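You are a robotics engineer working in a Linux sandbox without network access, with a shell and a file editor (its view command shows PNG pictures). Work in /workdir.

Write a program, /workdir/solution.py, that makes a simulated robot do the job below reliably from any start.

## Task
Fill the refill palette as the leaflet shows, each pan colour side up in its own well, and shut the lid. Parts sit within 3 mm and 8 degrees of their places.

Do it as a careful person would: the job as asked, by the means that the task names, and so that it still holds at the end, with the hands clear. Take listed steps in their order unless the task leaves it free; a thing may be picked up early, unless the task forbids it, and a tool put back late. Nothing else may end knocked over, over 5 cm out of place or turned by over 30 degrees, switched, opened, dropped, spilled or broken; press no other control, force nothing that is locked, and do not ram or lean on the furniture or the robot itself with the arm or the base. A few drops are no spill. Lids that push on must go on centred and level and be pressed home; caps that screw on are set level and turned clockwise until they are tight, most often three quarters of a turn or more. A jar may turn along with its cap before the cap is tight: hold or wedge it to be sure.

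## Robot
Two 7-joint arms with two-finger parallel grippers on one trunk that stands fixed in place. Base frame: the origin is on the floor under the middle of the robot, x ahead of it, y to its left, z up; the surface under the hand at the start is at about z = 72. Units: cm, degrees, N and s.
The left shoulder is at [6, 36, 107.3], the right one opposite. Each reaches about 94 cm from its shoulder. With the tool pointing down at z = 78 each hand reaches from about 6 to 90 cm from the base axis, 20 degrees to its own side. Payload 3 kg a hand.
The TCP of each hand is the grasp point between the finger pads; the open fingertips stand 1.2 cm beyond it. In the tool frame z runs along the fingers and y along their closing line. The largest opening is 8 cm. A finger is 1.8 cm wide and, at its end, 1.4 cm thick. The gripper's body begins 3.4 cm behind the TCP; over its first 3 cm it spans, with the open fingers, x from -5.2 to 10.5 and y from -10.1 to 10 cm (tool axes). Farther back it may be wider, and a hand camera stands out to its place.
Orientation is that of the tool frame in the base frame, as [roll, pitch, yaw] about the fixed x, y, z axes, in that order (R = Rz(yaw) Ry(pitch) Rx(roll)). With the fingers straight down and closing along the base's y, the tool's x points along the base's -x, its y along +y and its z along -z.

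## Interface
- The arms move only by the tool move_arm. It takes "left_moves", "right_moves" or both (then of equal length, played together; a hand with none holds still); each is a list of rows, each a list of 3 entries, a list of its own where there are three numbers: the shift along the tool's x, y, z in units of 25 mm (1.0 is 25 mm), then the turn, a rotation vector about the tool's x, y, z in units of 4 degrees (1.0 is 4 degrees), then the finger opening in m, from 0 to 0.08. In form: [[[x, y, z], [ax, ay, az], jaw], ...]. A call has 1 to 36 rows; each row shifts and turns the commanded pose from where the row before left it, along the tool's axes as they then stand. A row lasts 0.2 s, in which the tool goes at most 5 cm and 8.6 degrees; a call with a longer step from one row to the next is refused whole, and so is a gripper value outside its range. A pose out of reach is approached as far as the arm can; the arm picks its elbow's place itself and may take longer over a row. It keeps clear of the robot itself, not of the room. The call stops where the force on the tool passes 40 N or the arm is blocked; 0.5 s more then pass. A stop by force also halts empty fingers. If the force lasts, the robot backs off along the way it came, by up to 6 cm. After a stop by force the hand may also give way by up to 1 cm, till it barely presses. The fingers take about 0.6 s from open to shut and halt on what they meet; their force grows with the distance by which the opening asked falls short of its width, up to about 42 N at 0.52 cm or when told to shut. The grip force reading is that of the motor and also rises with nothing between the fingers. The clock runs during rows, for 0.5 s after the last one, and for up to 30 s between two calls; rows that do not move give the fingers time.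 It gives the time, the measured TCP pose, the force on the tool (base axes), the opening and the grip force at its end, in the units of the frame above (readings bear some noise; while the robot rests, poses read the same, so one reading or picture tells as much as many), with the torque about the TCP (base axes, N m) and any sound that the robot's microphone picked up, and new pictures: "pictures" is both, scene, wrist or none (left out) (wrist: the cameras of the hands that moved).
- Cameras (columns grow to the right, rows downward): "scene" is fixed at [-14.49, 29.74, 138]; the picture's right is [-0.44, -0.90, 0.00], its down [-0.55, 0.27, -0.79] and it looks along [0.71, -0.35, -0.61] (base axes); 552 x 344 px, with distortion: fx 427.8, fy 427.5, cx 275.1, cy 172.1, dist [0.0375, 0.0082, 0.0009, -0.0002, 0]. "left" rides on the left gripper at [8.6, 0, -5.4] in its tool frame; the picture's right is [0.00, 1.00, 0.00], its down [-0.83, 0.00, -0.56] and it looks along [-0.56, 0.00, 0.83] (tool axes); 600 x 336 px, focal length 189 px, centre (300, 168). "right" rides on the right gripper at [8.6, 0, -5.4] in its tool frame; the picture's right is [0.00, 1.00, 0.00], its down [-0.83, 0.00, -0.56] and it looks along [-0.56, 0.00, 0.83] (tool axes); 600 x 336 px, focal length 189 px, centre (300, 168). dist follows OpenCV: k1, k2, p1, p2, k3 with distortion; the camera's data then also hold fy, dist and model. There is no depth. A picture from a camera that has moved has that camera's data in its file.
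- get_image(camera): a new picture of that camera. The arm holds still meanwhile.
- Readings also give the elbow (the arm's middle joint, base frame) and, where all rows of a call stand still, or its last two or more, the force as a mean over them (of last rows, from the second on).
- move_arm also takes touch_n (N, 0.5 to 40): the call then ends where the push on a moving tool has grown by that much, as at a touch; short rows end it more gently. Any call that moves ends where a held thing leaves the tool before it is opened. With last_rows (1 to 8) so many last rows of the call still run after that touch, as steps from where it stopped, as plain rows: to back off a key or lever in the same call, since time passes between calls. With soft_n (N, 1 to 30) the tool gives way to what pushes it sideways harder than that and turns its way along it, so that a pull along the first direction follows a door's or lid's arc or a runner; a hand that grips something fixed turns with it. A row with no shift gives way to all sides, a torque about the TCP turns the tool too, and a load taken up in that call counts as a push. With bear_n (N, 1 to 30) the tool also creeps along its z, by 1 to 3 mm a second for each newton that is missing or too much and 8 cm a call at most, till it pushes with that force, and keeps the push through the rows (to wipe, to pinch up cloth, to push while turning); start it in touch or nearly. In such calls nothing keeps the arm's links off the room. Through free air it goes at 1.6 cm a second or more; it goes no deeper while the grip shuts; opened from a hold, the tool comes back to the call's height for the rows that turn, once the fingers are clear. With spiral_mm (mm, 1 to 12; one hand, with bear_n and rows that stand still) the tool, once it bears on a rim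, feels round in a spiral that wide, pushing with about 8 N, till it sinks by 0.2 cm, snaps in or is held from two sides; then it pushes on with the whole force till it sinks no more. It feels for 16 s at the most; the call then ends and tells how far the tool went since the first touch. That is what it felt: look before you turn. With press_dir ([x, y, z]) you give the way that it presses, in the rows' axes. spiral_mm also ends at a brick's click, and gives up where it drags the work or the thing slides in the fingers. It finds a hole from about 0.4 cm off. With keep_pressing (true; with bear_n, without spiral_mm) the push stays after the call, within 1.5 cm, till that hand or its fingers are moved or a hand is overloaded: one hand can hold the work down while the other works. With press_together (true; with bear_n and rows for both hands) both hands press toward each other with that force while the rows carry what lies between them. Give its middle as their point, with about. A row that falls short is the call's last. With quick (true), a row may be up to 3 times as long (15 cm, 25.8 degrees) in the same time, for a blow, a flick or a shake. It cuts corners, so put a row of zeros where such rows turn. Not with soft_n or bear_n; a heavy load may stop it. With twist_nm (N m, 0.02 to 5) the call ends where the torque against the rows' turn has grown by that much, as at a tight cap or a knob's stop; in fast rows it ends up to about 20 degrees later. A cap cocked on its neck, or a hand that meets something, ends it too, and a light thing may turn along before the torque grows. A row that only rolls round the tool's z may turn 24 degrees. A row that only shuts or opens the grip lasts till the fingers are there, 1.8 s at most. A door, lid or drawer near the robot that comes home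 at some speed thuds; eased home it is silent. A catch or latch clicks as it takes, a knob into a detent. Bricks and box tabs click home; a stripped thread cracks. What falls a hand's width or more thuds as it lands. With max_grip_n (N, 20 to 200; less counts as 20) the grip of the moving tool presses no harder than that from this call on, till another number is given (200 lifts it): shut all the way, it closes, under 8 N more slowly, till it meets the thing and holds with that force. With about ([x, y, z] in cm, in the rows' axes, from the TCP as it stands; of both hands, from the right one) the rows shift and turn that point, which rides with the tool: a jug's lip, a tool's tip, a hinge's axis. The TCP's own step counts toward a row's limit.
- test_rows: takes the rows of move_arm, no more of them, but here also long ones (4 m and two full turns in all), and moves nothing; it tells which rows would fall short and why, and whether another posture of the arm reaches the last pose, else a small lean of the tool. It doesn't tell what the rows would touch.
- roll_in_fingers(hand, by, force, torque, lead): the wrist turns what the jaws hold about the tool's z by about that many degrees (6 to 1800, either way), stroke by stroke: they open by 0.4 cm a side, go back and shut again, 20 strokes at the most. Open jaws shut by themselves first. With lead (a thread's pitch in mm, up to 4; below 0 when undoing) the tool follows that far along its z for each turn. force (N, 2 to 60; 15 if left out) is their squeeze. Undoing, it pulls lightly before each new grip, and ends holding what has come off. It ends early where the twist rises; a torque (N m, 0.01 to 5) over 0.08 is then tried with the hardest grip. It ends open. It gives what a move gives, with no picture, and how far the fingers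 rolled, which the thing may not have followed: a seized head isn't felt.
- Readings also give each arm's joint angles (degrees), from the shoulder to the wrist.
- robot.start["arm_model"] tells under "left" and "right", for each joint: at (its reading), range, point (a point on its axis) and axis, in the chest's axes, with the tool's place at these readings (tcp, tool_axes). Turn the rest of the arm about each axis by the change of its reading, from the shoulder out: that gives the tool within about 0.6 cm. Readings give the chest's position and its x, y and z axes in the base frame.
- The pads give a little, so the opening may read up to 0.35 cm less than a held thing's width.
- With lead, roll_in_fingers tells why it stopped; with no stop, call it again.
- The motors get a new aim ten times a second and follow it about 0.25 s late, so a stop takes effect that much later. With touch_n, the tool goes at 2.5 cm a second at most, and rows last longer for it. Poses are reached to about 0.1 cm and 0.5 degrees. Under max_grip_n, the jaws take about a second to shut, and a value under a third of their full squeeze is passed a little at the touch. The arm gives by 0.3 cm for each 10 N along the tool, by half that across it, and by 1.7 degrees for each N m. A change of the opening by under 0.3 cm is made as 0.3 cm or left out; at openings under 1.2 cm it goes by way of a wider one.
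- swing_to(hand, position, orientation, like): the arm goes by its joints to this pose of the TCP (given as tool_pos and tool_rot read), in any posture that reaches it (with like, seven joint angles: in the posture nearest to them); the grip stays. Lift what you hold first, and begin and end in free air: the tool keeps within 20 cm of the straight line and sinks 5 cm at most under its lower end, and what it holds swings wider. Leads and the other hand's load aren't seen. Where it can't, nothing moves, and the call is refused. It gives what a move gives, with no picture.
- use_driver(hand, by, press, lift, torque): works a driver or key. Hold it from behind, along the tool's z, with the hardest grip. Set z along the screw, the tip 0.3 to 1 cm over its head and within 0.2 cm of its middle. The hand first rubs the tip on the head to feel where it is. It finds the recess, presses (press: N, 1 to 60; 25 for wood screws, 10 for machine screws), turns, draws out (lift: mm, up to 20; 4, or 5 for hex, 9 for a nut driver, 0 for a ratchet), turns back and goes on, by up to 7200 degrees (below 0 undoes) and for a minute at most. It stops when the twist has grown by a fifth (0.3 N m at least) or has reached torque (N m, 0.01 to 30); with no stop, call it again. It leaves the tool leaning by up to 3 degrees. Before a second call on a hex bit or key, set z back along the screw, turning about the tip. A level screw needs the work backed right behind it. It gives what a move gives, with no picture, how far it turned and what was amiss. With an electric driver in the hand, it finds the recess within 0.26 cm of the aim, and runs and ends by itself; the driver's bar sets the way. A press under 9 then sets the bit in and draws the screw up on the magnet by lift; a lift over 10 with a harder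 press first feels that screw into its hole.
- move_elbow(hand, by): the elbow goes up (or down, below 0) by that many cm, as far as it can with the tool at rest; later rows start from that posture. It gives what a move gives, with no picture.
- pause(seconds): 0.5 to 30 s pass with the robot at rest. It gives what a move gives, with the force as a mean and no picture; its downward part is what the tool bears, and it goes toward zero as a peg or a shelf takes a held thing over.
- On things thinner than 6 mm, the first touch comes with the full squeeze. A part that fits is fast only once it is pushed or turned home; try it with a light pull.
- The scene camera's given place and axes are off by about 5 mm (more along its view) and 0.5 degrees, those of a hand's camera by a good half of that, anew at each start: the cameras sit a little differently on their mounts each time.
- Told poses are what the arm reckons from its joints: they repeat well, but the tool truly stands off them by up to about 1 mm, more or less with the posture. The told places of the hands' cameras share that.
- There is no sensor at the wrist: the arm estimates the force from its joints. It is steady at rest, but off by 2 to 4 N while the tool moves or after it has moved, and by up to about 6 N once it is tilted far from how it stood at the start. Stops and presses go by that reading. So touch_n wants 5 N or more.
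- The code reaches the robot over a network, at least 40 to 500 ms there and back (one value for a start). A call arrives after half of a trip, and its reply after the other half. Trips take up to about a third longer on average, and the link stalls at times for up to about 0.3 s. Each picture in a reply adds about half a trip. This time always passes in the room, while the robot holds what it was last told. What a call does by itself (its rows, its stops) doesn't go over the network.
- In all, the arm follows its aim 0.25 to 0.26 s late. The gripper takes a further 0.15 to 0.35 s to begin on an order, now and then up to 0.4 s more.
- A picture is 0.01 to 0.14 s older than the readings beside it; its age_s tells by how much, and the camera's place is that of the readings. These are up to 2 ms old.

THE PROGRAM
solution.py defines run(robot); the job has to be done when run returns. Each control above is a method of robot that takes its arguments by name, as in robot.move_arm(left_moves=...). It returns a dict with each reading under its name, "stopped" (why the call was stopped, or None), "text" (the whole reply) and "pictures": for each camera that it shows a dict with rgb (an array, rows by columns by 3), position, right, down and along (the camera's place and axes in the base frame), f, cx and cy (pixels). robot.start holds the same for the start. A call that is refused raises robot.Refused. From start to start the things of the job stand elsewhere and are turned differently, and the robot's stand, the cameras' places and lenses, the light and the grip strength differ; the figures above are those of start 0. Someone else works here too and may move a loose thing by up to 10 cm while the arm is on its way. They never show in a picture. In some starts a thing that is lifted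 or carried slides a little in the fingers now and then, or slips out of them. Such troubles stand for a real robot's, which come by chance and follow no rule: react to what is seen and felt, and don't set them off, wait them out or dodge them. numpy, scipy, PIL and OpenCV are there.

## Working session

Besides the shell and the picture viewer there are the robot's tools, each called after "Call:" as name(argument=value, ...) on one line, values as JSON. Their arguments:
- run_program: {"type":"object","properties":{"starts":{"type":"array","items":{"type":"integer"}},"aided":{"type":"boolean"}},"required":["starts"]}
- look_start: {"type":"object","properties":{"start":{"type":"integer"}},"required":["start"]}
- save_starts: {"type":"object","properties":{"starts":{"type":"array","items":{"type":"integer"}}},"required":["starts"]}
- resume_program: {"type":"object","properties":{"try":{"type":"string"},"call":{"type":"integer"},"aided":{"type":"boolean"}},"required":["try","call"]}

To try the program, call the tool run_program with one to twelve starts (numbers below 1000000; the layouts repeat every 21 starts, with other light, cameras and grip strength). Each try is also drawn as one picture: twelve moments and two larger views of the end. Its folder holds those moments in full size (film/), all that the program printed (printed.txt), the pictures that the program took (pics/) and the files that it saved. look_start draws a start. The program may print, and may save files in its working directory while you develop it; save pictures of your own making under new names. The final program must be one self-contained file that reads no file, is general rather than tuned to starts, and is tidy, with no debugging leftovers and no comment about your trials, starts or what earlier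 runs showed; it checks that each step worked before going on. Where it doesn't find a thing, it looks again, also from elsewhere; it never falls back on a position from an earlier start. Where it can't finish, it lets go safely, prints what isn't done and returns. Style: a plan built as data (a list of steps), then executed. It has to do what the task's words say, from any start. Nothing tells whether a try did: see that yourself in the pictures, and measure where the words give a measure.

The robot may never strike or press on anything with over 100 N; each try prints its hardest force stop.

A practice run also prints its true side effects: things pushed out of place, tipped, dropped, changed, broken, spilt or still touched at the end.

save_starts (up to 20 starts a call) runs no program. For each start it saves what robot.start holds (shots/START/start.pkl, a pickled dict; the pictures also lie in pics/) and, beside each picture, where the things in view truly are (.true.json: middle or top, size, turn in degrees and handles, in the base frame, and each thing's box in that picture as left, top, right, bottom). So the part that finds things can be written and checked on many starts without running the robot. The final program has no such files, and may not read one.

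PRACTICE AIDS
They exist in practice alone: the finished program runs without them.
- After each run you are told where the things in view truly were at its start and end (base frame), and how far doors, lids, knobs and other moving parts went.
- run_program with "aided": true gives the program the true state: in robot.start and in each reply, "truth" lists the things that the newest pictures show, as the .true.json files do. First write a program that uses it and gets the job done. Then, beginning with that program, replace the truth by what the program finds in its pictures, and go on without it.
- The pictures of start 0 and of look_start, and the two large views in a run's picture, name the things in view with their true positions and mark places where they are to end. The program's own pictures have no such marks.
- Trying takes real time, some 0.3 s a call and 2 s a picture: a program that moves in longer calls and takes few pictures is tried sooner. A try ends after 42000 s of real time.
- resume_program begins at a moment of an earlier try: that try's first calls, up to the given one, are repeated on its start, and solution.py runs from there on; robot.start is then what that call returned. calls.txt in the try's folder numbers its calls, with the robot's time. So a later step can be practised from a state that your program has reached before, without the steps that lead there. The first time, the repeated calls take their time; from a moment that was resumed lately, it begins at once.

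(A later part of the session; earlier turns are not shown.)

Call:
run_program(starts=[0,2,3,4,5,6,7,8,9,10], aided=true)

```text
start 0: the program ran to its end; ended at 50 s after 28 calls; force stops 0; side effects: none; picture: runs/006_start0/film.png
truly, at the start (base frame, cm): refill palette middle [53.1, -4.4, 72.6], turned 106.0 degrees; white eyeshadow pan middle [70.2, 9.7, 72.5], turned -114.0 degrees; yellow eyeshadow pan middle [76.2, 5.7, 72.5], turned 52.0 degrees; orange eyeshadow pan middle [35.0, -13.9, 72.5], turned -32.0 degrees; red eyeshadow pan middle [87.4, 14.1, 72.5], turned -72.0 degrees; pink eyeshadow pan middle [80.2, -7.6, 72.5], turned 74.0 degrees; brown eyeshadow pan middle [72.0, 19.9, 72.5], turned 0.0 degrees; green eyeshadow pan middle [59.9, 21.4, 72.5], turned -103.0 degrees; teal eyeshadow pan middle [82.2, -0.4, 72.5], turned -112.0 degrees; blue eyeshadow pan middle [79.9, 11.5, 72.5], turned -17.0 degrees; purple eyeshadow pan middle [61.9, 14.4, 72.5], turned -33.0 degrees; grey eyeshadow pan middle [72.9, -16.4, 72.5], turned 96.0 degrees; black eyeshadow pan middle [73.3, -10.6, 72.5], turned 125.0 degrees; highlighter pan middle [28.4, -4.3, 72.5], turned 154.0 degrees; rose blush pan middle [29.4, -17.5, 72.5], turned 98.0 degrees; peach blush pan middle [49.1, 14.9, 72.5], turned -63.0 degrees
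truly, at the end (base frame, cm): refill palette middle [53.1, -4.4, 72.6], turned 106.0 degrees; white eyeshadow pan middle [70.2, 9.7, 72.5], turned -114.0 degrees; yellow eyeshadow pan middle [76.2, 5.7, 72.5], turned 52.0 degrees; orange eyeshadow pan middle [35.0, -13.9, 72.5], turned -32.0 degrees; red eyeshadow pan middle [87.4, 14.1, 72.5], turned -72.0 degrees; pink eyeshadow pan middle [80.2, -7.6, 72.5], turned 74.0 degrees; brown eyeshadow pan middle [72.0, 19.9, 72.5], turned 0.0 degrees; teal eyeshadow pan middle [82.2, -0.4, 72.5], turned -112.0 degrees; blue eyeshadow pan middle [79.9, 11.5, 72.5], turned -17.0 degrees; purple eyeshadow pan middle [61.9, 14.4, 72.5], turned -33.0 degrees; grey eyeshadow pan middle [72.9, -16.4, 72.5], turned 96.0 degrees; black eyeshadow pan middle [73.3, -10.6, 72.5], turned 125.0 degrees; highlighter pan middle [28.4, -4.3, 72.5], turned 154.0 degrees; rose blush pan middle [29.4, -17.5, 72.5], turned 98.0 degrees; bronzer pan middle [31.7, 2.7, 72.5], turned 141.0 degrees; eyeshadow applicator middle [26.3, 8.8, 72.5], turned -78.0 degrees
 40.01  35.99 112.01] err [ 0.01 -0.01  0.01] [-0.2  0.1 -0. ] None [8.8, -40.2, -7.4, 148.0, -4.9, 71.9, 4.6] F [1.2, -2.1, 0.0] w 7.99 0.0
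right t 5.7 at [ 37.97 -33.   111.87] err [-0.03  0.   -0.13] [0.1 0.2 0. ] None [4.5, -43.8, 0.7, 150.7, 0.5, 72.9, 4.9] F [0.6, 0.1, 0.2] w 7.99 0.0
left t 7.8 at [ 38.17  19.98 100.  ] err [-0.06 -0.02  0.02] [ 0.13  0.   -0.09] None [18.8, -16.4, 3.9, 145.1, 9.0, 70.1, 17.8] F [-0.7, 2.2, -0.6] w 7.99 0.1
left t 10.5 at [56.27 24.11 99.91] err [ 0.04  0.11 -0.07] [-0.1 -0.1  0. ] None [13.0, 10.5, -1.2, 113.4, 4.4, 75.9, 9.9] F [-0.4, 0.4, -2.0] w 7.99 0.1
left t 13.1 at [ 73.22  24.02 101.13] err [-0.07  0.02  0.2 ] [0.1 0.2 0. ] None [11.0, 35.2, -2.0, 74.5, 3.0, 81.9, 8.5] F [1.4, 1.0, 0.0] w 7.99 0.1
left t 16.1 at [ 70.39  -2.04 100.88] err [ 0.1  -0.04 -0.05] [-0.12  0.1   0.1 ] None [27.6, 56.3, 3.4, 39.0, 3.2, 95.1, 29.8] F [3.0, 1.9, 0.4] w 7.99 0.1
left t 18.9 at [5.4230e+01 6.0000e-02 1.0005e+02] err [-0.    0.06  0.07] [-0.13 -0.1   0.09] None [30.2, 22.9, 3.6, 95.7, 9.9, 78.4, 30.4] F [1.2, 1.5, -0.5] w 7.99 0.1
left t 21.5 at [38.25  0.   99.99] err [0.02 0.   0.01] [-0.  -0.1  0. ] None [34.7, 2.1, 8.7, 125.2, 14.4, 68.2, 36.2] F [2.7, 0.9, -1.2] w 7.99 0.1
left t 24.4 at [55.4  -6.7  92.95] err [ 0.01 -0.01 -0.03] [ 0.2  -0.2  -0.28] None [34.6, 40.0, 9.1, 78.7, -6.9, 82.1, -0.5] F [0.9, -0.3, 0.3] w 7.99 0.1
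left t 28.4 at [56.28 -1.21 93.22] err [-0.02 -0.01  0.03] [-0.12 -0.3   0.1 ] None [35.7, 23.3, -1.5, 107.6, 13.8, 51.7, 70.5] F [2.0, -0.4, -2.0] w 7.99 0.1
left t 33.4 at [53.15 -8.98 93.17] err [ 0.05 -0.05 -0.02] [ 0.32 -0.2  -0.1 ] None [33.6, 30.9, 13.9, 95.4, -16.3, 62.7, -35.5] F [3.0, -0.4, -0.1] w 7.99 0.1
left t 38.0 at [ 37.75  38.03 111.91] err [-0.25  0.03 -0.09] [-0.2  0.   0.2] None [3.9, -44.6, -6.3, 150.9, -4.4, 73.6, 0.8] F [1.3, -2.1, -0.3] w 7.99 0.0
right t 40.1 at [ 49.97 -15.02 108.07] err [-0.03 -0.02  0.07] [-0.1 -0.1  0. ] None [9.8, -11.0, 15.0, 129.1, 3.1, 61.7, 23.1] F [-1.9, -0.6, 0.0] w 7.99 0.1
right t 42.1 at [56.34 -4.33 93.06] err [0.01 0.07 0.08] [-0.07 -0.   -0.09] None [14.3, 27.9, 17.2, 100.3, 2.2, 70.3, 29.9] F [-1.1, 0.2, 0.2] w 7.99 0.0
right t 44.9 at [56.32 -1.23 93.17] err [ 0.02 -0.03 -0.02] [-0.12  0.3   0.1 ] None [15.7, 26.5, 21.7, 103.5, -12.6, 61.9, -2.0] F [-0.6, -0.3, 1.9] w 7.99 0.1
right t 49.2 at [55.4  -8.29 93.16] err [ 0.03  0.03 -0.03] [ 0.17 -0.2  -0.39] None [17.4, 14.1, 9.9, 122.6, 11.2, 44.4, 79.5] F [-0.4, 0.2, 2.0] w 7.99 0.0

start 2: the program ran to its end; ended at 42 s after 28 calls; force stops 0; side effects: none; picture: runs/006_start2/film.png
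truly, at the start (base frame, cm): refill palette middle [50.0, -7.8, 72.6], turned 180.0 degrees; white eyeshadow pan middle [58.6, 5.9, 72.5], turned 171.0 degrees; yellow eyeshadow pan middle [77.7, -10.4, 72.5], turned 108.0 degrees; orange eyeshadow pan middle [62.0, -21.0, 72.5], turned -104.0 degrees; red eyeshadow pan middle [73.4, 9.8, 72.5], turned 49.0 degrees; pink eyeshadow pan middle [73.3, -18.4, 72.5], turned 132.0 degrees; brown eyeshadow pan middle [44.0, 11.2, 72.5], turned 176.0 degrees; green eyeshadow pan middle [78.5, 3.8, 72.5], turned 122.0 degrees; teal eyeshadow pan middle [66.1, 6.4, 72.5], turned 131.0 degrees; blue eyeshadow pan middle [53.7, 8.2, 72.5], turned -72.0 degrees; purple eyeshadow pan middle [66.5, 12.8, 72.5], turned 57.0 degrees; grey eyeshadow pan middle [84.7, 2.8, 72.5], turned -41.0 degrees; black eyeshadow pan middle [82.9, -28.1, 72.5], turned 175.0 degrees; highlighter pan middle [30.3, 5.5, 72.5], turned -87.0 degrees; rose blush pan middle [29.1, 13.6, 72.5], turned -3.0 degrees; peach blush pan middle [25.4, -5.2, 72.5], turned -163.0 degrees
truly, at the end (base frame, cm): refill palette middle [50.0, -7.8, 72.6], turned 180.0 degrees; white eyeshadow pan middle [58.6, 5.9, 72.5], turned 171.0 degrees; yellow eyeshadow pan middle [77.7, -10.4, 72.5], turned 108.0 degrees; orange eyeshadow pan middle [62.0, -21.0, 72.5], turned -104.0 degrees; red eyeshadow pan middle [73.4, 9.8, 72.5], turned 49.0 degrees; pink eyeshadow pan middle [73.3, -18.4, 72.5], turned 132.0 degrees; brown eyeshadow pan middle [44.0, 11.2, 72.5], turned 176.0 degrees; green eyeshadow pan middle [78.5, 3.8, 72.5], turned 122.0 degrees; teal eyeshadow pan middle [66.1, 6.4, 72.5], turned 131.0 degrees; blue eyeshadow pan middle [53.7, 8.2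, 72.5], turned -72.0 degrees; purple eyeshadow pan middle [66.5, 12.8, 72.5], turned 57.0 degrees; grey eyeshadow pan middle [84.7, 2.8, 72.5], turned -41.0 degrees; black eyeshadow pan middle [82.9, -28.1, 72.5], turned 175.0 degrees; highlighter pan middle [30.3, 5.5, 72.5], turned -87.0 degrees; rose blush pan middle [29.1, 13.6, 72.5], turned -3.0 degrees; peach blush pan middle [25.4, -5.2, 72.5], turned -163.0 degrees
2  0.04  0.  ] [-0.2  0.2 -0. ] None [3.2, -40.0, -2.9, 148.1, -1.8, 71.7, 1.6] F [-1.2, -1.1, -0.4] w 8.01 0.1
right t 4.8 at [ 37.94 -33.01 111.99] err [-0.06 -0.01 -0.01] [0.1 0.2 0. ] None [7.0, -43.9, -1.4, 150.6, -1.0, 73.1, 6.2] F [-0.4, -0.7, 1.6] w 8.01 0.0
left t 7.3 at [ 38.25  20.08 100.05] err [0.02 0.08 0.07] [-0.17  0.1   0.19] None [12.7, -16.7, 9.6, 145.1, 10.7, 70.3, 16.4] F [0.1, -2.1, -1.6] w 8.01 0.0
left t 9.9 at [56.17 23.84 99.89] err [-0.06 -0.16 -0.09] [ 0.1   0.   -0.28] None [7.4, 10.4, 5.0, 113.6, 3.4, 75.7, 10.8] F [0.5, -1.2, 0.4] w 8.01 0.1
left t 11.8 at [ 73.36  24.02 100.87] err [ 0.07  0.02 -0.06] [-0.02 -0.2   0.1 ] None [7.1, 35.8, 3.4, 73.9, 0.1, 82.4, 10.1] F [-0.3, -0.9, 1.4] w 8.01 0.0
left t 13.9 at [ 70.27  -1.97 100.99] err [-0.02  0.03  0.06] [ 0.06 -0.    0.2 ] None [25.8, 55.9, 7.6, 39.7, -0.2, 95.0, 30.9] F [-0.6, 0.2, 1.2] w 8.01 0.0
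left t 16.5 at [ 5.430e+01 -7.000e-02  9.983e+01] err [ 0.07 -0.07 -0.15] [ 0.   -0.   -0.28] None [23.5, 23.5, 11.5, 95.7, 6.8, 77.8, 32.1] F [0.1, -0.9, -0.6] w 8.01 0.0
left t 18.2 at [3.823e+01 3.000e-02 9.993e+01] err [-0.    0.03 -0.05] [-0.03  0.2  -0.19] None [27.0, 1.9, 16.5, 125.6, 14.1, 67.7, 36.3] F [0.5, -1.5, -0.6] w 8.01 0.1
left t 20.2 at [ 52.31 -10.01  93.02] err [0.02 0.08 0.04] [ 0.  -0.3 -0. ] None [32.5, 40.8, 17.0, 78.6, -10.2, 82.6, 5.6] F [-1.6, -1.4, 0.3] w 8.01 0.0
left t 23.4 at [53.19 -4.6  93.21] err [-0.01 -0.    0.02] [-0.25 -0.1   0.3 ] None [32.9, 22.5, 6.1, 109.5, 10.2, 49.4, 77.2] F [0.1, -0.2, -0.6] w 8.01 0.0
left t 27.6 at [ 49.95 -12.32  93.19] err [-0.05  0.01  0.  ] [-0.05 -0.2  -0.3 ] None [30.4, 33.0, 22.7, 93.8, -20.5, 65.0, -29.3] F [-0.4, 0.2, 0.6] w 8.01 0.1
left t 31.4 at [ 37.73  37.91 111.86] err [-0.27 -0.09 -0.14] [-0.3  0.2  0.3] None [-2.0, -44.5, -1.4, 151.1, -0.7, 73.2, -2.5] F [0.0, -1.0, 0.3] w 8.01 0.0
right t 33.9 at [ 50.02 -15.07 108.16] err [ 0.02 -0.07  0.16] [0.  0.1 0. ] None [12.6, -11.0, 12.3, 129.2, 2.6, 61.6, 23.4] F [-2.9, 0.5, -0.9] w 8.01 0.1
right t 35.7 at [53.16 -7.78 92.85] err [-0.07  0.02 -0.13] [-0.1 -0.  -0. ] None [14.9, 20.4, 14.1, 111.5, 5.0, 66.4, 26.2] F [-2.2, -1.9, 0.5] w 8.01 0.1
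right t 38.4 at [53.22 -4.54 93.19] err [0.02 0.06 0.  ] [-0.1  0.2 -0. ] None [16.6, 18.9, 18.7, 114.3, -9.2, 57.8, -4.7] F [-2.7, -0.8, 0.5] w 8.01 0.0
right t 42.0 at [ 52.26 -11.69  93.21] err [-0.01  0.03  0.02] [-0.26 -0.2  -0.2 ] None [16.8, 7.9, 8.7, 131.0, 13.1, 43.0, 75.9] F [-1.7, 0.3, -1.2] w 8.01 0.0

start 3: the program ran to its end; ended at 52 s after 28 calls; force stops 0; side effects: none; picture: runs/006_start3/film.png
truly, at the start (base frame, cm): refill palette middle [56.3, 3.7, 72.6], turned -110.0 degrees; white eyeshadow pan middle [57.3, -21.5, 72.5], turned -50.0 degrees; yellow eyeshadow pan middle [78.5, 9.6, 72.5], turned 108.0 degrees; orange eyeshadow pan middle [39.4, -10.4, 72.5], turned -136.0 degrees; red eyeshadow pan middle [83.8, 8.6, 72.5], turned 34.0 degrees; pink eyeshadow pan middle [77.1, -24.9, 72.5], turned -136.0 degrees; brown eyeshadow pan middle [77.5, -7.9, 72.5], turned -71.0 degrees; green eyeshadow pan middle [73.8, 2.4, 72.5], turned -7.0 degrees; teal eyeshadow pan middle [41.5, -17.1, 72.5], turned -176.0 degrees; blue eyeshadow pan middle [82.9, -14.4, 72.5], turned -51.0 degrees; purple eyeshadow pan middle [53.8, -16.5, 72.5], turned -172.0 degrees; grey eyeshadow pan middle [73.8, -17.7, 72.5], turned -77.0 degrees; black eyeshadow pan middle [71.1, -8.8, 72.5], turned -34.0 degrees; highlighter pan middle [29.0, -16.4, 72.5], turned -15.0 degrees; rose blush pan middle [30.8, 0.1, 72.5], turned 22.0 degrees; peach blush pan middle [40.4, 8.8, 72.5], turned -54.0 degrees
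truly, at the end (base frame, cm): refill palette middle [56.3, 3.7, 72.6], turned -110.0 degrees; white eyeshadow pan middle [57.3, -21.5, 72.5], turned -50.0 degrees; yellow eyeshadow pan middle [78.5, 9.6, 72.5], turned 108.0 degrees; orange eyeshadow pan middle [39.4, -10.4, 72.5], turned -136.0 degrees; red eyeshadow pan middle [83.8, 8.6, 72.5], turned 34.0 degrees; pink eyeshadow pan middle [77.1, -24.9, 72.5], turned -136.0 degrees; brown eyeshadow pan middle [77.5, -7.9, 72.5], turned -71.0 degrees; green eyeshadow pan middle [73.8, 2.4, 72.5], turned -7.0 degrees; teal eyeshadow pan middle [41.5, -17.1, 72.5], turned -176.0 degrees; blue eyeshadow pan middle [82.9, -14.4, 72.5], turned -51.0 degrees; purple eyeshadow pan middle [53.8, -16.5, 72.5], turned -172.0 degrees; grey eyeshadow pan middle [73.8, -17.7, 72.5], turned -77.0 degrees; black eyeshadow pan middle [71.1, -8.8, 72.5], turned -34.0 degrees; highlighter pan middle [29.0, -16.4, 72.5], turned -15.0 degrees; rose blush pan middle [30.8, 0.1, 72.5], turned 22.0 degrees; peach blush pan middle [40.4, 8.8, 72.5], turned -54.0 degrees
.97] err [-0.03  0.03 -0.03] [-0.1  0.2  0.1] None [2.2, -40.0, -1.9, 148.2, -1.2, 71.6, 1.2] F [-1.8, 0.9, 1.9] w 7.99 0.2
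right t 4.2 at [ 37.95 -33.04 111.96] err [-0.05 -0.04 -0.04] [0.  0.2 0.1] None [4.4, -43.8, 0.8, 150.6, 0.5, 73.0, 4.8] F [-1.4, 0.1, -0.2] w 7.99 0.1
left t 6.4 at [ 38.12  19.96 100.02] err [-0.11 -0.04  0.04] [ 0.07  0.2  -0.19] None [11.8, -16.8, 10.8, 145.3, 10.9, 70.3, 16.0] F [-2.3, -0.1, 0.7] w 7.99 0.1
left t 8.9 at [56.35 24.08 99.92] err [ 0.12  0.08 -0.06] [-0.13 -0.2  -0.19] None [6.3, 10.7, 5.9, 113.2, 3.3, 75.9, 10.6] F [-3.6, -0.5, 2.7] w 7.99 0.1
left t 11.4 at [ 73.27  24.06 100.95] err [-0.02  0.06  0.02] [-0.06 -0.2   0.29] None [6.4, 35.6, 4.3, 74.2, -0.3, 82.3, 10.5] F [-3.2, -2.4, 0.3] w 7.99 0.0
left t 15.0 at [ 70.26  -1.88 100.92] err [-0.03  0.12 -0.01] [ 0.1 -0.  -0. ] None [25.4, 55.4, 8.4, 40.8, -0.8, 94.5, 30.8] F [-2.2, 0.3, 2.3] w 7.99 0.2
left t 18.3 at [54.24 -0.11 99.81] err [ 0.01 -0.11 -0.17] [-0.03  0.1   0.09] None [22.9, 23.5, 12.3, 95.7, 6.5, 77.7, 32.7] F [-1.8, -1.5, 0.6] w 7.99 0.2
left t 20.8 at [3.817e+01 7.000e-02 9.989e+01] err [-0.06  0.07 -0.09] [-0.03  0.3   0.09] None [26.3, 1.8, 17.2, 125.8, 14.0, 67.6, 36.7] F [-2.4, -0.4, 2.0] w 7.99 0.1
left t 24.3 at [58.58  1.27 92.95] err [-0.01 -0.14 -0.03] [ 0.07 -0.1  -0.19] None [23.6, 35.4, 13.9, 87.1, -11.2, 78.7, -4.7] F [-2.4, -1.1, 1.4] w 7.99 0.0
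left t 28.1 at [59.48  6.97 93.21] err [-0.02  0.07  0.02] [0.25 0.1  0.3 ] None [23.4, 21.4, 3.1, 110.4, 10.4, 52.0, 65.0] F [-2.7, -1.4, 1.1] w 7.99 0.1
left t 33.0 at [56.24 -0.8  93.19] err [-0.06  0.03  0.  ] [ 0.09  0.4  -0.49] None [20.2, 26.2, 20.0, 104.1, -19.1, 58.6, -40.8] F [-1.5, 0.5, 1.7] w 7.99 0.1
left t 38.3 at [ 38.05  37.76 112.15] err [ 0.05 -0.24  0.15] [0.3 0.2 0.1] None [-2.6, -43.9, -0.4, 150.4, -0.5, 73.3, -2.6] F [-0.8, -0.7, -0.9] w 7.99 0.1
right t 41.2 at [ 49.96 -15.14 108.22] err [-0.04 -0.14  0.22] [ 0.2 -0.1 -0.1] None [9.6, -11.3, 15.0, 129.2, 3.5, 61.7, 22.8] F [-0.2, -0.6, 0.2] w 7.99 0.0
right t 43.6 at [59.52  3.79 92.96] err [-0.01  0.09 -0.02] [-0.1   0.2   0.28] None [19.9, 40.8, 18.6, 79.8, -0.7, 77.1, 35.8] F [-1.2, 0.9, 1.2] w 7.99 0.1
right t 47.2 at [59.54  6.96 93.1 ] err [ 0.04  0.06 -0.09] [ 0.02 -0.   -0.1 ] None [22.5, 40.7, 22.2, 80.8, -15.8, 71.7, 2.4] F [-0.4, 0.0, 0.6] w 7.99 0.0
right t 51.5 at [58.55 -0.28 93.19] err [-0.02 -0.06  0.  ] [-0.17  0.1  -0.2 ] None [24.0, 24.2, 8.9, 107.3, 8.3, 48.8, 86.8] F [-1.3, 0.1, 0.9] w 7.99 0.1

start 4: the program ran to its end; ended at 42 s after 28 calls; force stops 0; side effects: none; picture: runs/006_start4/film.png
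truly, at the start (base frame, cm): refill palette middle [47.2, -12.6, 72.6], turned -85.0 degrees; white eyeshadow pan middle [65.8, 9.1, 72.5], turned 166.0 degrees; yellow eyeshadow pan middle [62.4, -10.3, 72.5], turned -140.0 degrees; orange eyeshadow pan middle [79.6, -22.8, 72.5], turned -79.0 degrees; red eyeshadow pan middle [75.7, -7.4, 72.5], turned -84.0 degrees; pink eyeshadow pan middle [61.8, -23.7, 72.5], turned -179.0 degrees; brown eyeshadow pan middle [78.7, 15.1, 72.5], turned 25.0 degrees; green eyeshadow pan middle [65.3, -2.0, 72.5], turned 102.0 degrees; teal eyeshadow pan middle [77.6, 7.7, 72.5], turned 43.0 degrees; blue eyeshadow pan middle [60.8, 8.3, 72.5], turned -84.0 degrees; purple eyeshadow pan middle [61.5, 2.9, 72.5], turned 104.0 degrees; grey eyeshadow pan middle [61.2, 14.5, 72.5], turned 93.0 degrees; black eyeshadow pan middle [85.2, 12.3, 72.5], turned -38.0 degrees; highlighter pan middle [47.0, 6.8, 72.5], turned 160.0 degrees; rose blush pan middle [40.0, 6.1, 72.5], turned 92.0 degrees; peach blush pan middle [32.6, -22.4, 72.5], turned 123.0 degrees
truly, at the end (base frame, cm): refill palette middle [47.2, -12.6, 72.6], turned -85.0 degrees; white eyeshadow pan middle [65.8, 9.1, 72.5], turned 166.0 degrees; yellow eyeshadow pan middle [62.4, -10.3, 72.5], turned -140.0 degrees; orange eyeshadow pan middle [79.6, -22.8, 72.5], turned -79.0 degrees; red eyeshadow pan middle [75.7, -7.4, 72.5], turned -84.0 degrees; pink eyeshadow pan middle [61.8, -23.7, 72.5], turned -179.0 degrees; brown eyeshadow pan middle [78.7, 15.1, 72.5], turned 25.0 degrees; green eyeshadow pan middle [65.3, -2.0, 72.5], turned 102.0 degrees; teal eyeshadow pan middle [77.6, 7.7, 72.5], turned 43.0 degrees; blue eyeshadow pan middle [60.8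, 8.3, 72.5], turned -84.0 degrees; purple eyeshadow pan middle [61.5, 2.9, 72.5], turned 104.0 degrees; grey eyeshadow pan middle [61.2, 14.5, 72.5], turned 93.0 degrees; black eyeshadow pan middle [85.2, 12.3, 72.5], turned -38.0 degrees; highlighter pan middle [47.0, 6.8, 72.5], turned 160.0 degrees; rose blush pan middle [40.0, 6.1, 72.5], turned 92.0 degrees; peach blush pan middle [32.6, -22.4, 72.5], turned 123.0 degrees
1.92] err [ 0.03  0.02 -0.08] [-0.1  0.2 -0. ] None [2.8, -39.9, -2.4, 148.2, -1.5, 71.5, 1.4] F [0.4, -1.0, -1.9] w 8.0 0.0
right t 5.9 at [ 38.05 -32.95 112.03] err [0.05 0.05 0.03] [ 0.   0.  -0.1] None [4.3, -43.4, 1.0, 150.2, 0.7, 73.3, 5.0] F [0.8, 1.0, -0.2] w 8.0 0.1
left t 7.7 at [ 38.28  20.   100.02] err [0.05 0.   0.04] [ 0.17 -0.1   0.09] None [12.3, -16.4, 10.2, 144.8, 10.6, 70.6, 16.5] F [0.6, -1.1, -1.2] w 8.0 0.1
left t 9.4 at [ 56.27  23.97 100.03] err [ 0.04 -0.03  0.05] [-0.  -0.1  0. ] None [6.9, 10.5, 5.3, 113.2, 3.4, 76.0, 10.9] F [0.4, -0.9, -0.1] w 8.0 0.1
left t 11.1 at [ 73.24  24.06 101.02] err [-0.05  0.06  0.09] [ 0.1 -0.  -0. ] None [6.9, 35.4, 3.7, 74.4, -0.2, 82.1, 10.1] F [1.0, -1.9, -1.7] w 8.0 0.0
left t 13.2 at [ 70.33  -1.97 101.09] err [0.04 0.03 0.16] [-0.2  0.5 -0. ] None [25.5, 54.7, 8.0, 41.9, -0.4, 93.5, 30.8] F [-0.8, -0.4, -1.6] w 8.0 0.1
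left t 15.7 at [ 5.429e+01 -2.000e-02  9.996e+01] err [ 0.06 -0.02 -0.02] [ 0.1  -0.4  -0.28] None [23.1, 23.8, 11.9, 95.1, 6.8, 78.6, 32.1] F [0.8, -1.3, -1.1] w 8.0 0.0
left t 17.5 at [ 3.827e+01 -2.000e-02  9.985e+01] err [ 0.04 -0.02 -0.13] [-0.    0.1   0.28] None [26.7, 2.1, 16.8, 125.5, 14.0, 67.7, 36.9] F [0.8, -0.3, -2.0] w 8.0 0.0
left t 20.1 at [ 49.41 -14.86  93.17] err [-0.08  0.03  0.19] [-0.07 -0.   -0.09] None [36.3, 44.2, 18.6, 72.9, -10.4, 84.7, 9.9] F [0.7, -0.5, -0.6] w 8.0 0.0
left t 24.0 at [50.37 -9.43 93.16] err [-0.03 -0.03 -0.03] [ 0.  -0.1  0. ] None [36.6, 24.3, 7.6, 107.0, 9.3, 49.5, 82.5] F [0.6, 0.3, -0.9] w 8.0 0.1
left t 28.1 at [ 47.26 -17.2   93.16] err [ 0.06 -0.07 -0.03] [ 0.04 -0.2  -0.2 ] None [34.8, 37.2, 24.0, 87.3, -21.7, 68.2, -24.9] F [0.6, 0.9, -1.7] w 8.0 0.0
left t 32.0 at [ 37.68  38.04 111.77] err [-0.32  0.04 -0.23] [-0.5  0.3  0.2] None [-2.1, -44.7, -1.5, 151.4, -0.5, 73.0, -2.9] F [0.5, -1.6, -1.4] w 8.0 0.1
right t 34.5 at [ 49.82 -15.1  108.11] err [-0.18 -0.1   0.11] [ 0.1  0.  -0.1] None [9.5, -11.4, 15.2, 129.5, 3.4, 61.5, 23.0] F [0.3, 1.0, 0.2] w 8.0 0.1
right t 36.7 at [ 50.46 -12.51  92.95] err [ 0.03  0.09 -0.03] [-0.1  0.2 -0. ] None [10.1, 13.4, 15.5, 121.7, 5.4, 63.5, 22.6] F [0.1, 1.1, 1.2] w 8.0 0.2
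right t 38.6 at [50.41 -9.41 93.16] err [ 0.01 -0.01 -0.03] [-0.03 -0.1   0.2 ] None [12.1, 11.3, 19.9, 125.1, -7.6, 54.4, -8.3] F [0.8, 0.8, 0.4] w 8.0 0.1
right t 42.1 at [ 49.45 -16.46  93.22] err [-0.02  0.06  0.03] [ 0.07 -0.2  -0.39] None [9.8, 1.1, 12.1, 139.9, 15.1, 41.4, 70.8] F [-1.1, 3.2, 1.0] w 8.0 0.1

start 5: the program ran to its end; ended at 44 s after 28 calls; force stops 0; side effects: none; picture: runs/006_start5/film.png
truly, at the start (base frame, cm): refill palette middle [55.9, -7.8, 72.6], turned -170.0 degrees; white eyeshadow pan middle [76.4, -10.3, 72.5], turned -155.0 degrees; yellow eyeshadow pan middle [71.5, 5.8, 72.5], turned -11.0 degrees; orange eyeshadow pan middle [63.2, 8.9, 72.5], turned -120.0 degrees; red eyeshadow pan middle [80.8, -3.5, 72.5], turned 54.0 degrees; pink eyeshadow pan middle [85.2, 3.0, 72.5], turned 104.0 degrees; brown eyeshadow pan middle [88.5, 8.0, 72.5], turned -16.0 degrees; green eyeshadow pan middle [82.4, -17.1, 72.5], turned -173.0 degrees; teal eyeshadow pan middle [48.5, -22.3, 72.5], turned 166.0 degrees; blue eyeshadow pan middle [50.7, 6.2, 72.5], turned -5.0 degrees; purple eyeshadow pan middle [51.2, 14.7, 72.5], turned 160.0 degrees; grey eyeshadow pan middle [58.1, 12.4, 72.5], turned 8.0 degrees; black eyeshadow pan middle [68.6, -22.5, 72.5], turned 159.0 degrees; highlighter pan middle [31.5, -9.3, 72.5], turned -39.0 degrees; rose blush pan middle [37.7, -4.9, 72.5], turned -4.0 degrees; peach blush pan middle [44.8, 10.2, 72.5], turned 65.0 degrees
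truly, at the end (base frame, cm): refill palette middle [55.9, -7.8, 72.6], turned -170.0 degrees; white eyeshadow pan middle [76.4, -10.3, 72.5], turned -155.0 degrees; yellow eyeshadow pan middle [71.5, 5.8, 72.5], turned -11.0 degrees; orange eyeshadow pan middle [63.2, 8.9, 72.5], turned -120.0 degrees; red eyeshadow pan middle [80.8, -3.5, 72.5], turned 54.0 degrees; pink eyeshadow pan middle [85.2, 3.0, 72.5], turned 104.0 degrees; brown eyeshadow pan middle [88.5, 8.0, 72.5], turned -16.0 degrees; green eyeshadow pan middle [82.4, -17.1, 72.5], turned -173.0 degrees; teal eyeshadow pan middle [48.5, -22.3, 72.5], turned 166.0 degrees; blue eyeshadow pan middle [50.7, 6.2, 72.5], turned -5.0 degrees; purple eyeshadow pan middle [51.2, 14.7, 72.5], turned 160.0 degrees; grey eyeshadow pan middle [58.1, 12.4, 72.5], turned 8.0 degrees; black eyeshadow pan middle [68.6, -22.5, 72.5], turned 159.0 degrees; highlighter pan middle [31.5, -9.3, 72.5], turned -39.0 degrees; rose blush pan middle [37.7, -4.9, 72.5], turned -4.0 degrees; peach blush pan middle [44.8, 10.2, 72.5], turned 65.0 degrees
.02] [-0.1  0.2  0.1] None [4.1, -40.1, -3.6, 148.2, -2.3, 71.6, 2.2] F [0.3, -0.5, -1.2] w 8.01 0.1
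right t 4.8 at [ 38.   -33.04 111.91] err [ 0.   -0.04 -0.09] [0.1 0.1 0. ] None [3.2, -43.8, 1.7, 150.6, 1.3, 73.0, 4.0] F [-1.0, -0.4, 1.7] w 8.01 0.0
left t 7.0 at [ 38.17  19.97 100.  ] err [-0.06 -0.03  0.02] [ 0.07  0.1  -0.19] None [13.8, -16.6, 8.8, 145.2, 10.3, 70.3, 16.6] F [1.0, 1.0, -0.4] w 8.01 0.1
left t 9.3 at [56.29 24.1  99.96] err [ 0.06  0.1  -0.02] [-0.07 -0.2   0.19] None [8.2, 10.5, 3.8, 113.3, 3.6, 76.0, 10.8] F [-0.5, -0.1, -1.3] w 8.01 0.1
left t 11.5 at [ 73.25  23.95 100.95] err [-0.04 -0.05  0.02] [-0.02 -0.3   0.1 ] None [7.8, 35.7, 2.5, 74.0, 0.7, 82.4, 9.9] F [-1.2, 0.1, -1.5] w 8.01 0.1
left t 14.1 at [ 70.27  -1.98 101.01] err [-0.02  0.02  0.08] [ 0.14  0.5  -0.2 ] None [26.1, 54.6, 6.9, 42.0, 0.0, 93.6, 30.4] F [0.6, 0.3, -1.2] w 8.01 0.1
left t 16.4 at [ 5.417e+01 -5.000e-02  9.996e+01] err [-0.06 -0.05 -0.02] [-0.07 -0.   -0.09] None [24.2, 23.2, 10.8, 95.9, 7.2, 78.0, 32.1] F [0.4, 0.4, -0.4] w 8.01 0.0
left t 18.5 at [ 3.815e+01 -2.000e-02  9.998e+01] err [-0.08 -0.02 -0.  ] [-0.07 -0.   -0.09] None [27.8, 2.0, 15.8, 125.5, 14.2, 68.0, 36.4] F [1.3, 0.8, -0.6] w 8.01 0.1
left t 20.9 at [ 58.28 -10.01  92.98] err [ 0.09  0.08 -0.  ] [ 0.06 -0.3   0.37] None [33.4, 51.6, 14.4, 59.2, -11.5, 90.8, 1.7] F [-0.9, 1.5, -0.8] w 8.01 0.0
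left t 24.5 at [59.11 -4.54 93.18] err [ 0.01  0.06 -0.01] [-0.04 -0.4   0.2 ] None [31.6, 30.2, 4.1, 96.8, 10.0, 55.1, 74.5] F [1.0, 0.0, -0.3] w 8.01 0.1
left t 29.1 at [ 55.88 -12.34  93.14] err [-0.02 -0.01 -0.05] [ 0.29 -0.1  -0.49] None [30.2, 40.0, 20.8, 81.9, -21.8, 69.0, -33.7] F [0.6, 1.0, -1.1] w 8.01 0.0
left t 33.3 at [ 37.78  37.87 111.93] err [-0.22 -0.13 -0.07] [-0.3  0.2  0.1] None [-2.1, -44.4, -1.2, 151.0, -0.6, 73.2, -2.7] F [0.9, 0.0, -1.0] w 8.01 0.1
right t 35.2 at [ 49.88 -15.01 108.02] err [-0.12 -0.01  0.02] [-0.2 -0.2  0. ] None [8.2, -11.1, 16.6, 129.2, 3.5, 61.7, 22.9] F [-2.1, -1.5, 2.4] w 8.01 0.1
right t 37.0 at [59.25 -7.7  93.09] err [0.12 0.1  0.11] [0.23 0.2  0.19] None [10.9, 29.4, 16.9, 97.7, 1.0, 71.6, 26.5] F [-3.5, -0.1, 1.3] w 8.01 0.0
right t 39.4 at [59.07 -4.66 93.13] err [-0.03 -0.06 -0.06] [-0.04 -0.2   0.2 ] None [12.2, 27.5, 21.5, 101.9, -13.5, 63.1, -5.6] F [-2.3, -0.5, 0.9] w 8.01 0.0
right t 43.4 at [ 58.14 -11.67  93.15] err [-0.03  0.05 -0.04] [ 0.07  0.   -0.39] None [14.0, 15.7, 9.1, 120.0, 10.4, 46.1, 76.0] F [-1.7, -1.9, 1.5] w 8.01 0.1

start 6: the program ran to its end; ended at 43 s after 28 calls; force stops 0; side effects: none; picture: runs/006_start6/film.png
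truly, at the start (base frame, cm): refill palette middle [50.6, -10.9, 72.6], turned 33.0 degrees; white eyeshadow pan middle [71.4, -7.6, 72.5], turned -20.0 degrees; yellow eyeshadow pan middle [81.1, -9.7, 72.5], turned -161.0 degrees; orange eyeshadow pan middle [49.8, 16.1, 72.5], turned -139.0 degrees; red eyeshadow pan middle [70.7, 2.8, 72.5], turned -52.0 degrees; pink eyeshadow pan middle [69.3, -21.5, 72.5], turned 130.0 degrees; brown eyeshadow pan middle [43.0, 10.3, 72.5], turned -24.0 degrees; green eyeshadow pan middle [50.6, 7.3, 72.5], turned 137.0 degrees; teal eyeshadow pan middle [83.1, -2.5, 72.5], turned 23.0 degrees; blue eyeshadow pan middle [78.2, 9.5, 72.5], turned -170.0 degrees; purple eyeshadow pan middle [57.6, 9.6, 72.5], turned -134.0 degrees; grey eyeshadow pan middle [73.0, 15.1, 72.5], turned 120.0 degrees; black eyeshadow pan middle [66.6, 7.9, 72.5], turned 66.0 degrees; highlighter pan middle [28.9, -16.4, 72.5], turned -134.0 degrees; rose blush pan middle [36.2, 8.4, 72.5], turned -104.0 degrees; peach blush pan middle [28.3, 6.3, 72.5], turned 88.0 degrees
truly, at the end (base frame, cm): refill palette middle [50.6, -10.9, 72.6], turned 33.0 degrees; white eyeshadow pan middle [71.4, -7.6, 72.5], turned -20.0 degrees; yellow eyeshadow pan middle [81.1, -9.7, 72.5], turned -161.0 degrees; orange eyeshadow pan middle [49.8, 16.1, 72.5], turned -139.0 degrees; red eyeshadow pan middle [70.7, 2.8, 72.5], turned -52.0 degrees; pink eyeshadow pan middle [69.3, -21.5, 72.5], turned 130.0 degrees; brown eyeshadow pan middle [43.0, 10.3, 72.5], turned -24.0 degrees; green eyeshadow pan middle [50.6, 7.3, 72.5], turned 137.0 degrees; teal eyeshadow pan middle [83.1, -2.5, 72.5], turned 23.0 degrees; blue eyeshadow pan middle [78.2,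 9.5, 72.5], turned -170.0 degrees; purple eyeshadow pan middle [57.6, 9.6, 72.5], turned -134.0 degrees; grey eyeshadow pan middle [73.0, 15.1, 72.5], turned 120.0 degrees; black eyeshadow pan middle [66.6, 7.9, 72.5], turned 66.0 degrees; highlighter pan middle [28.9, -16.4, 72.5], turned -134.0 degrees; rose blush pan middle [36.2, 8.4, 72.5], turned -104.0 degrees; peach blush pan middle [28.3, 6.3, 72.5], turned 88.0 degrees
0.08  35.97 111.97] err [ 0.08 -0.03 -0.03] [ 0. -0.  0.] None [1.5, -39.5, -1.2, 147.9, -0.8, 71.7, 0.8] F [0.8, -0.4, -0.2] w 7.99 0.0
right t 5.4 at [ 37.99 -32.96 111.99] err [-0.01  0.04 -0.01] [0.1 0.1 0.1] None [4.2, -43.8, 0.9, 150.5, 0.8, 73.1, 4.6] F [1.2, 1.4, 0.5] w 7.99 0.1
left t 8.1 at [ 38.25  20.01 100.02] err [0.02 0.01 0.04] [-0.13  0.2   0.09] None [10.9, -16.8, 11.5, 145.2, 11.2, 70.2, 16.0] F [0.5, 0.7, 0.8] w 7.99 0.1
left t 10.0 at [56.15 24.02 99.93] err [-0.08  0.02 -0.05] [-0.03 -0.3   0.09] None [5.5, 10.5, 6.7, 113.4, 3.2, 76.0, 11.1] F [-0.1, 0.7, 0.8] w 7.99 0.2
left t 11.9 at [ 73.3   23.93 100.93] err [ 0.01 -0.07  0.  ] [ 0.32  0.   -0.1 ] None [6.1, 35.7, 5.1, 74.1, -1.0, 82.2, 10.6] F [0.3, -0.6, 0.4] w 7.99 0.1
left t 14.2 at [ 70.25  -2.05 101.03] err [-0.04 -0.05  0.1 ] [0.  0.1 0. ] None [25.3, 55.9, 9.0, 39.9, -1.3, 94.9, 31.1] F [1.7, 0.5, 0.3] w 7.99 0.0
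left t 16.1 at [54.19  0.1  99.97] err [-0.04  0.1  -0.01] [-0.23  0.4   0.09] None [22.1, 23.0, 13.1, 96.5, 6.3, 77.3, 32.7] F [0.2, 1.3, 1.6] w 7.99 0.0
left t 18.0 at [3.8250e+01 8.0000e-02 1.0013e+02] err [0.02 0.08 0.15] [-0.03 -0.2  -0.19] None [25.3, 2.0, 18.0, 125.2, 14.1, 68.4, 36.2] F [0.9, 0.0, 0.8] w 7.99 0.1
left t 20.1 at [ 52.91 -13.22  92.91] err [ 0.02 -0.03 -0.07] [-0.1  -0.1  -0.28] None [34.4, 47.3, 18.4, 67.9, -11.8, 86.9, 6.9] F [-0.5, 0.7, 0.4] w 7.99 0.1
left t 23.4 at [53.73 -7.72 93.2 ] err [-0.07 -0.02  0.01] [ 0.07 -0.1   0.2 ] None [33.7, 26.4, 7.4, 103.4, 8.7, 51.5, 80.0] F [0.6, 0.1, -1.9] w 7.99 0.0
left t 27.7 at [ 50.66 -15.47  93.14] err [ 0.06 -0.04 -0.05] [ 0.03 -0.   -0.2 ] None [32.2, 38.4, 23.8, 85.3, -22.3, 68.6, -27.9] F [1.0, 0.8, 0.3] w 7.99 0.2
left t 31.9 at [ 37.69  37.95 112.03] err [-0.31 -0.05  0.03] [-0.   0.2 -0. ] None [-2.9, -44.5, -0.5, 150.9, -0.4, 73.4, -3.1] F [-0.5, 0.4, -0.2] w 7.99 0.1
right t 34.5 at [ 49.95 -15.18 108.08] err [-0.05 -0.18  0.08] [ 0.  -0.   0.1] None [9.4, -11.2, 15.3, 129.3, 3.3, 61.6, 22.7] F [2.2, 0.4, 0.4] w 7.99 0.1
right t 36.9 at [ 53.96 -10.86  92.92] err [ 0.13  0.04 -0.06] [ 0.03 -0.   -0.09] None [10.4, 19.4, 15.6, 113.0, 3.8, 66.3, 24.1] F [0.3, 4.2, 1.4] w 7.99 0.0
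right t 39.0 at [53.81 -7.62 93.22] err [0.01 0.08 0.03] [-0.1  0.1 -0. ] None [12.0, 17.2, 20.2, 116.9, -9.8, 57.0, -7.0] F [1.3, 1.5, -0.5] w 7.99 0.1
right t 42.7 at [ 52.8  -14.82  93.2 ] err [-0.07  0.    0.01] [-0.05 -0.   -0.3 ] None [11.8, 6.7, 10.4, 132.6, 12.8, 42.9, 72.9] F [1.4, 2.9, 1.3] w 7.99 0.0

start 7: the program ran to its end; ended at 45 s after 28 calls; force stops 0; side effects: none; picture: runs/006_start7/film.png
truly, at the start (base frame, cm): refill palette middle [58.2, 14.5, 72.6], turned -40.0 degrees; white eyeshadow pan middle [69.0, 25.5, 72.5], turned 162.0 degrees; yellow eyeshadow pan middle [82.1, 31.0, 72.5], turned 154.0 degrees; orange eyeshadow pan middle [53.7, -6.8, 72.5], turned 86.0 degrees; red eyeshadow pan middle [89.2, 41.1, 72.5], turned 2.0 degrees; pink eyeshadow pan middle [82.5, 10.2, 72.5], turned 146.0 degrees; brown eyeshadow pan middle [85.4, 21.5, 72.5], turned 132.0 degrees; green eyeshadow pan middle [75.8, 28.3, 72.5], turned 40.0 degrees; teal eyeshadow pan middle [79.5, 22.3, 72.5], turned 83.0 degrees; blue eyeshadow pan middle [80.4, 15.5, 72.5], turned 97.0 degrees; purple eyeshadow pan middle [77.5, 5.8, 72.5], turned -126.0 degrees; grey eyeshadow pan middle [74.4, 46.5, 72.5], turned -116.0 degrees; black eyeshadow pan middle [72.0, 31.2, 72.5], turned -10.0 degrees; highlighter pan middle [37.0, -0.7, 72.5], turned -91.0 degrees; rose blush pan middle [68.8, -4.1, 72.5], turned -21.0 degrees; peach blush pan middle [46.2, 6.1, 72.5], turned 42.0 degrees
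truly, at the end (base frame, cm): refill palette middle [58.2, 14.5, 72.6], turned -40.0 degrees; white eyeshadow pan middle [69.0, 25.5, 72.5], turned 162.0 degrees; yellow eyeshadow pan middle [82.1, 31.0, 72.5], turned 154.0 degrees; orange eyeshadow pan middle [53.7, -6.8, 72.5], turned 86.0 degrees; red eyeshadow pan middle [89.2, 41.1, 72.5], turned 2.0 degrees; pink eyeshadow pan middle [82.5, 10.2, 72.5], turned 146.0 degrees; brown eyeshadow pan middle [85.4, 21.5, 72.5], turned 132.0 degrees; green eyeshadow pan middle [75.8, 28.3, 72.5], turned 40.0 degrees; teal eyeshadow pan middle [79.5, 22.3, 72.5], turned 83.0 degrees; blue eyeshadow pan middle [80.4, 15.5, 72.5], turned 97.0 degrees; purple eyeshadow pan middle [77.5, 5.8, 72.5], turned -126.0 degrees; grey eyeshadow pan middle [74.4, 46.5, 72.5], turned -116.0 degrees; black eyeshadow pan middle [72.0, 31.2, 72.5], turned -10.0 degrees; highlighter pan middle [37.0, -0.7, 72.5], turned -91.0 degrees; rose blush pan middle [68.8, -4.1, 72.5], turned -21.0 degrees; peach blush pan middle [46.2, 6.1, 72.5], turned 42.0 degrees
9.98  36.05 112.07] err [-0.02  0.05  0.07] [-0.1  0.   0. ] None [-3.4, -39.8, 2.7, 147.9, 1.9, 71.9, -1.9] F [-0.8, -0.4, 1.9] w 8.0 0.1
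right t 4.6 at [ 37.99 -33.02 111.98] err [-0.01 -0.02 -0.02] [ 0.2  0.1 -0.1] None [14.7, -44.1, -7.8, 150.4, -5.5, 73.4, 10.7] F [2.0, -1.5, -0.5] w 8.0 0.1
left t 6.5 at [38.23 19.93 99.93] err [-0.   -0.07 -0.05] [ 0.17 -0.1  -0.19] None [5.7, -16.8, 16.8, 144.9, 12.4, 70.7, 14.7] F [-1.4, -0.4, 1.5] w 8.0 0.0
left t 8.8 at [ 56.22  24.17 100.12] err [-0.01  0.17  0.14] [-0.47  0.1   0.19] None [0.3, 10.3, 11.9, 113.7, 2.6, 75.6, 11.6] F [-1.7, -0.9, 1.1] w 8.0 0.0
left t 10.9 at [ 73.26  23.93 100.87] err [-0.03 -0.07 -0.06] [ 0.4 -0.3 -0. ] None [2.9, 36.1, 9.6, 73.8, -3.7, 82.6, 12.1] F [-1.1, 0.4, -0.2] w 8.0 0.1
left t 13.4 at [ 70.31  -1.93 101.05] err [0.02 0.07 0.12] [0.28 0.4  0.1 ] None [23.8, 55.5, 12.6, 40.9, -4.5, 94.4, 32.0] F [-1.0, -0.3, -0.2] w 8.0 0.0
left t 15.8 at [5.416e+01 3.000e-02 9.994e+01] err [-0.07  0.03 -0.04] [-0.2   0.1  -0.28] None [18.4, 23.6, 17.4, 96.2, 4.8, 77.4, 33.5] F [-1.7, 0.5, 2.9] w 8.0 0.0
left t 18.5 at [38.19 -0.17 99.95] err [-0.04 -0.17 -0.03] [-0.33  0.    0.09] None [21.2, 2.2, 22.5, 125.4, 14.2, 67.7, 36.7] F [-1.5, -0.9, 0.7] w 8.0 0.0
left t 21.1 at [60.52 12.2  93.01] err [ 0.03 -0.01  0.03] [-0.1  -0.3  -0.28] None [11.1, 29.1, 16.8, 97.9, -14.6, 74.4, -11.5] F [-1.0, -0.6, 0.6] w 8.0 0.2
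left t 25.5 at [61.38 17.72 93.14] err [-0.02  0.02 -0.05] [-0.3  0.4 -0. ] None [10.1, 18.1, 6.4, 115.5, 8.5, 51.2, 55.8] F [0.4, -1.0, 1.0] w 8.0 0.0
left t 30.0 at [58.3   9.96 93.27] err [ 0.1  -0.01  0.08] [-0.3  0.  -0. ] None [8.0, 19.7, 21.7, 114.2, -19.6, 54.3, -48.5] F [0.1, -0.3, 0.5] w 8.0 0.1
left t 34.1 at [ 37.87  38.04 111.97] err [-0.13  0.04 -0.03] [-0.2  0.3  0.3] None [-9.0, -44.4, 4.2, 150.8, 3.4, 73.2, -6.6] F [1.2, -0.9, 1.8] w 8.0 0.0
right t 36.1 at [ 49.93 -15.   107.98] err [-0.07  0.   -0.02] [ 0.  -0.1 -0.2] None [21.7, -10.6, 3.7, 129.2, 0.8, 61.5, 25.1] F [0.8, -2.2, 1.5] w 8.0 0.1
right t 39.9 at [61.21 14.38 92.98] err [-0.22 -0.12 -0.  ] [-0.    0.4   0.28] None [39.5, 70.7, -2.7, 24.4, 14.8, 100.3, 38.6] F [1.0, 0.8, -0.6] w 8.0 0.1
right t 41.3 at [61.28 14.34 93.  ] err [-0.12 -3.36 -0.19] [ 11.66  -9.13 -43.28] None [39.4, 70.2, -2.6, 25.3, 14.8, 99.9, 38.5] F [1.8, 0.7, -0.2] w 8.0 0.0
right t 44.2 at [60.44 10.53 93.13] err [-0.03 -0.05 -0.06] [-0.07  0.1  -0.2 ] None [43.6, 37.3, -6.5, 85.7, 16.4, 56.8, 89.7] F [1.8, 1.6, 0.4] w 8.0 0.1

start 8: the program ran to its end; ended at 51 s after 28 calls; force stops 0; side effects: none; picture: runs/006_start8/film.png
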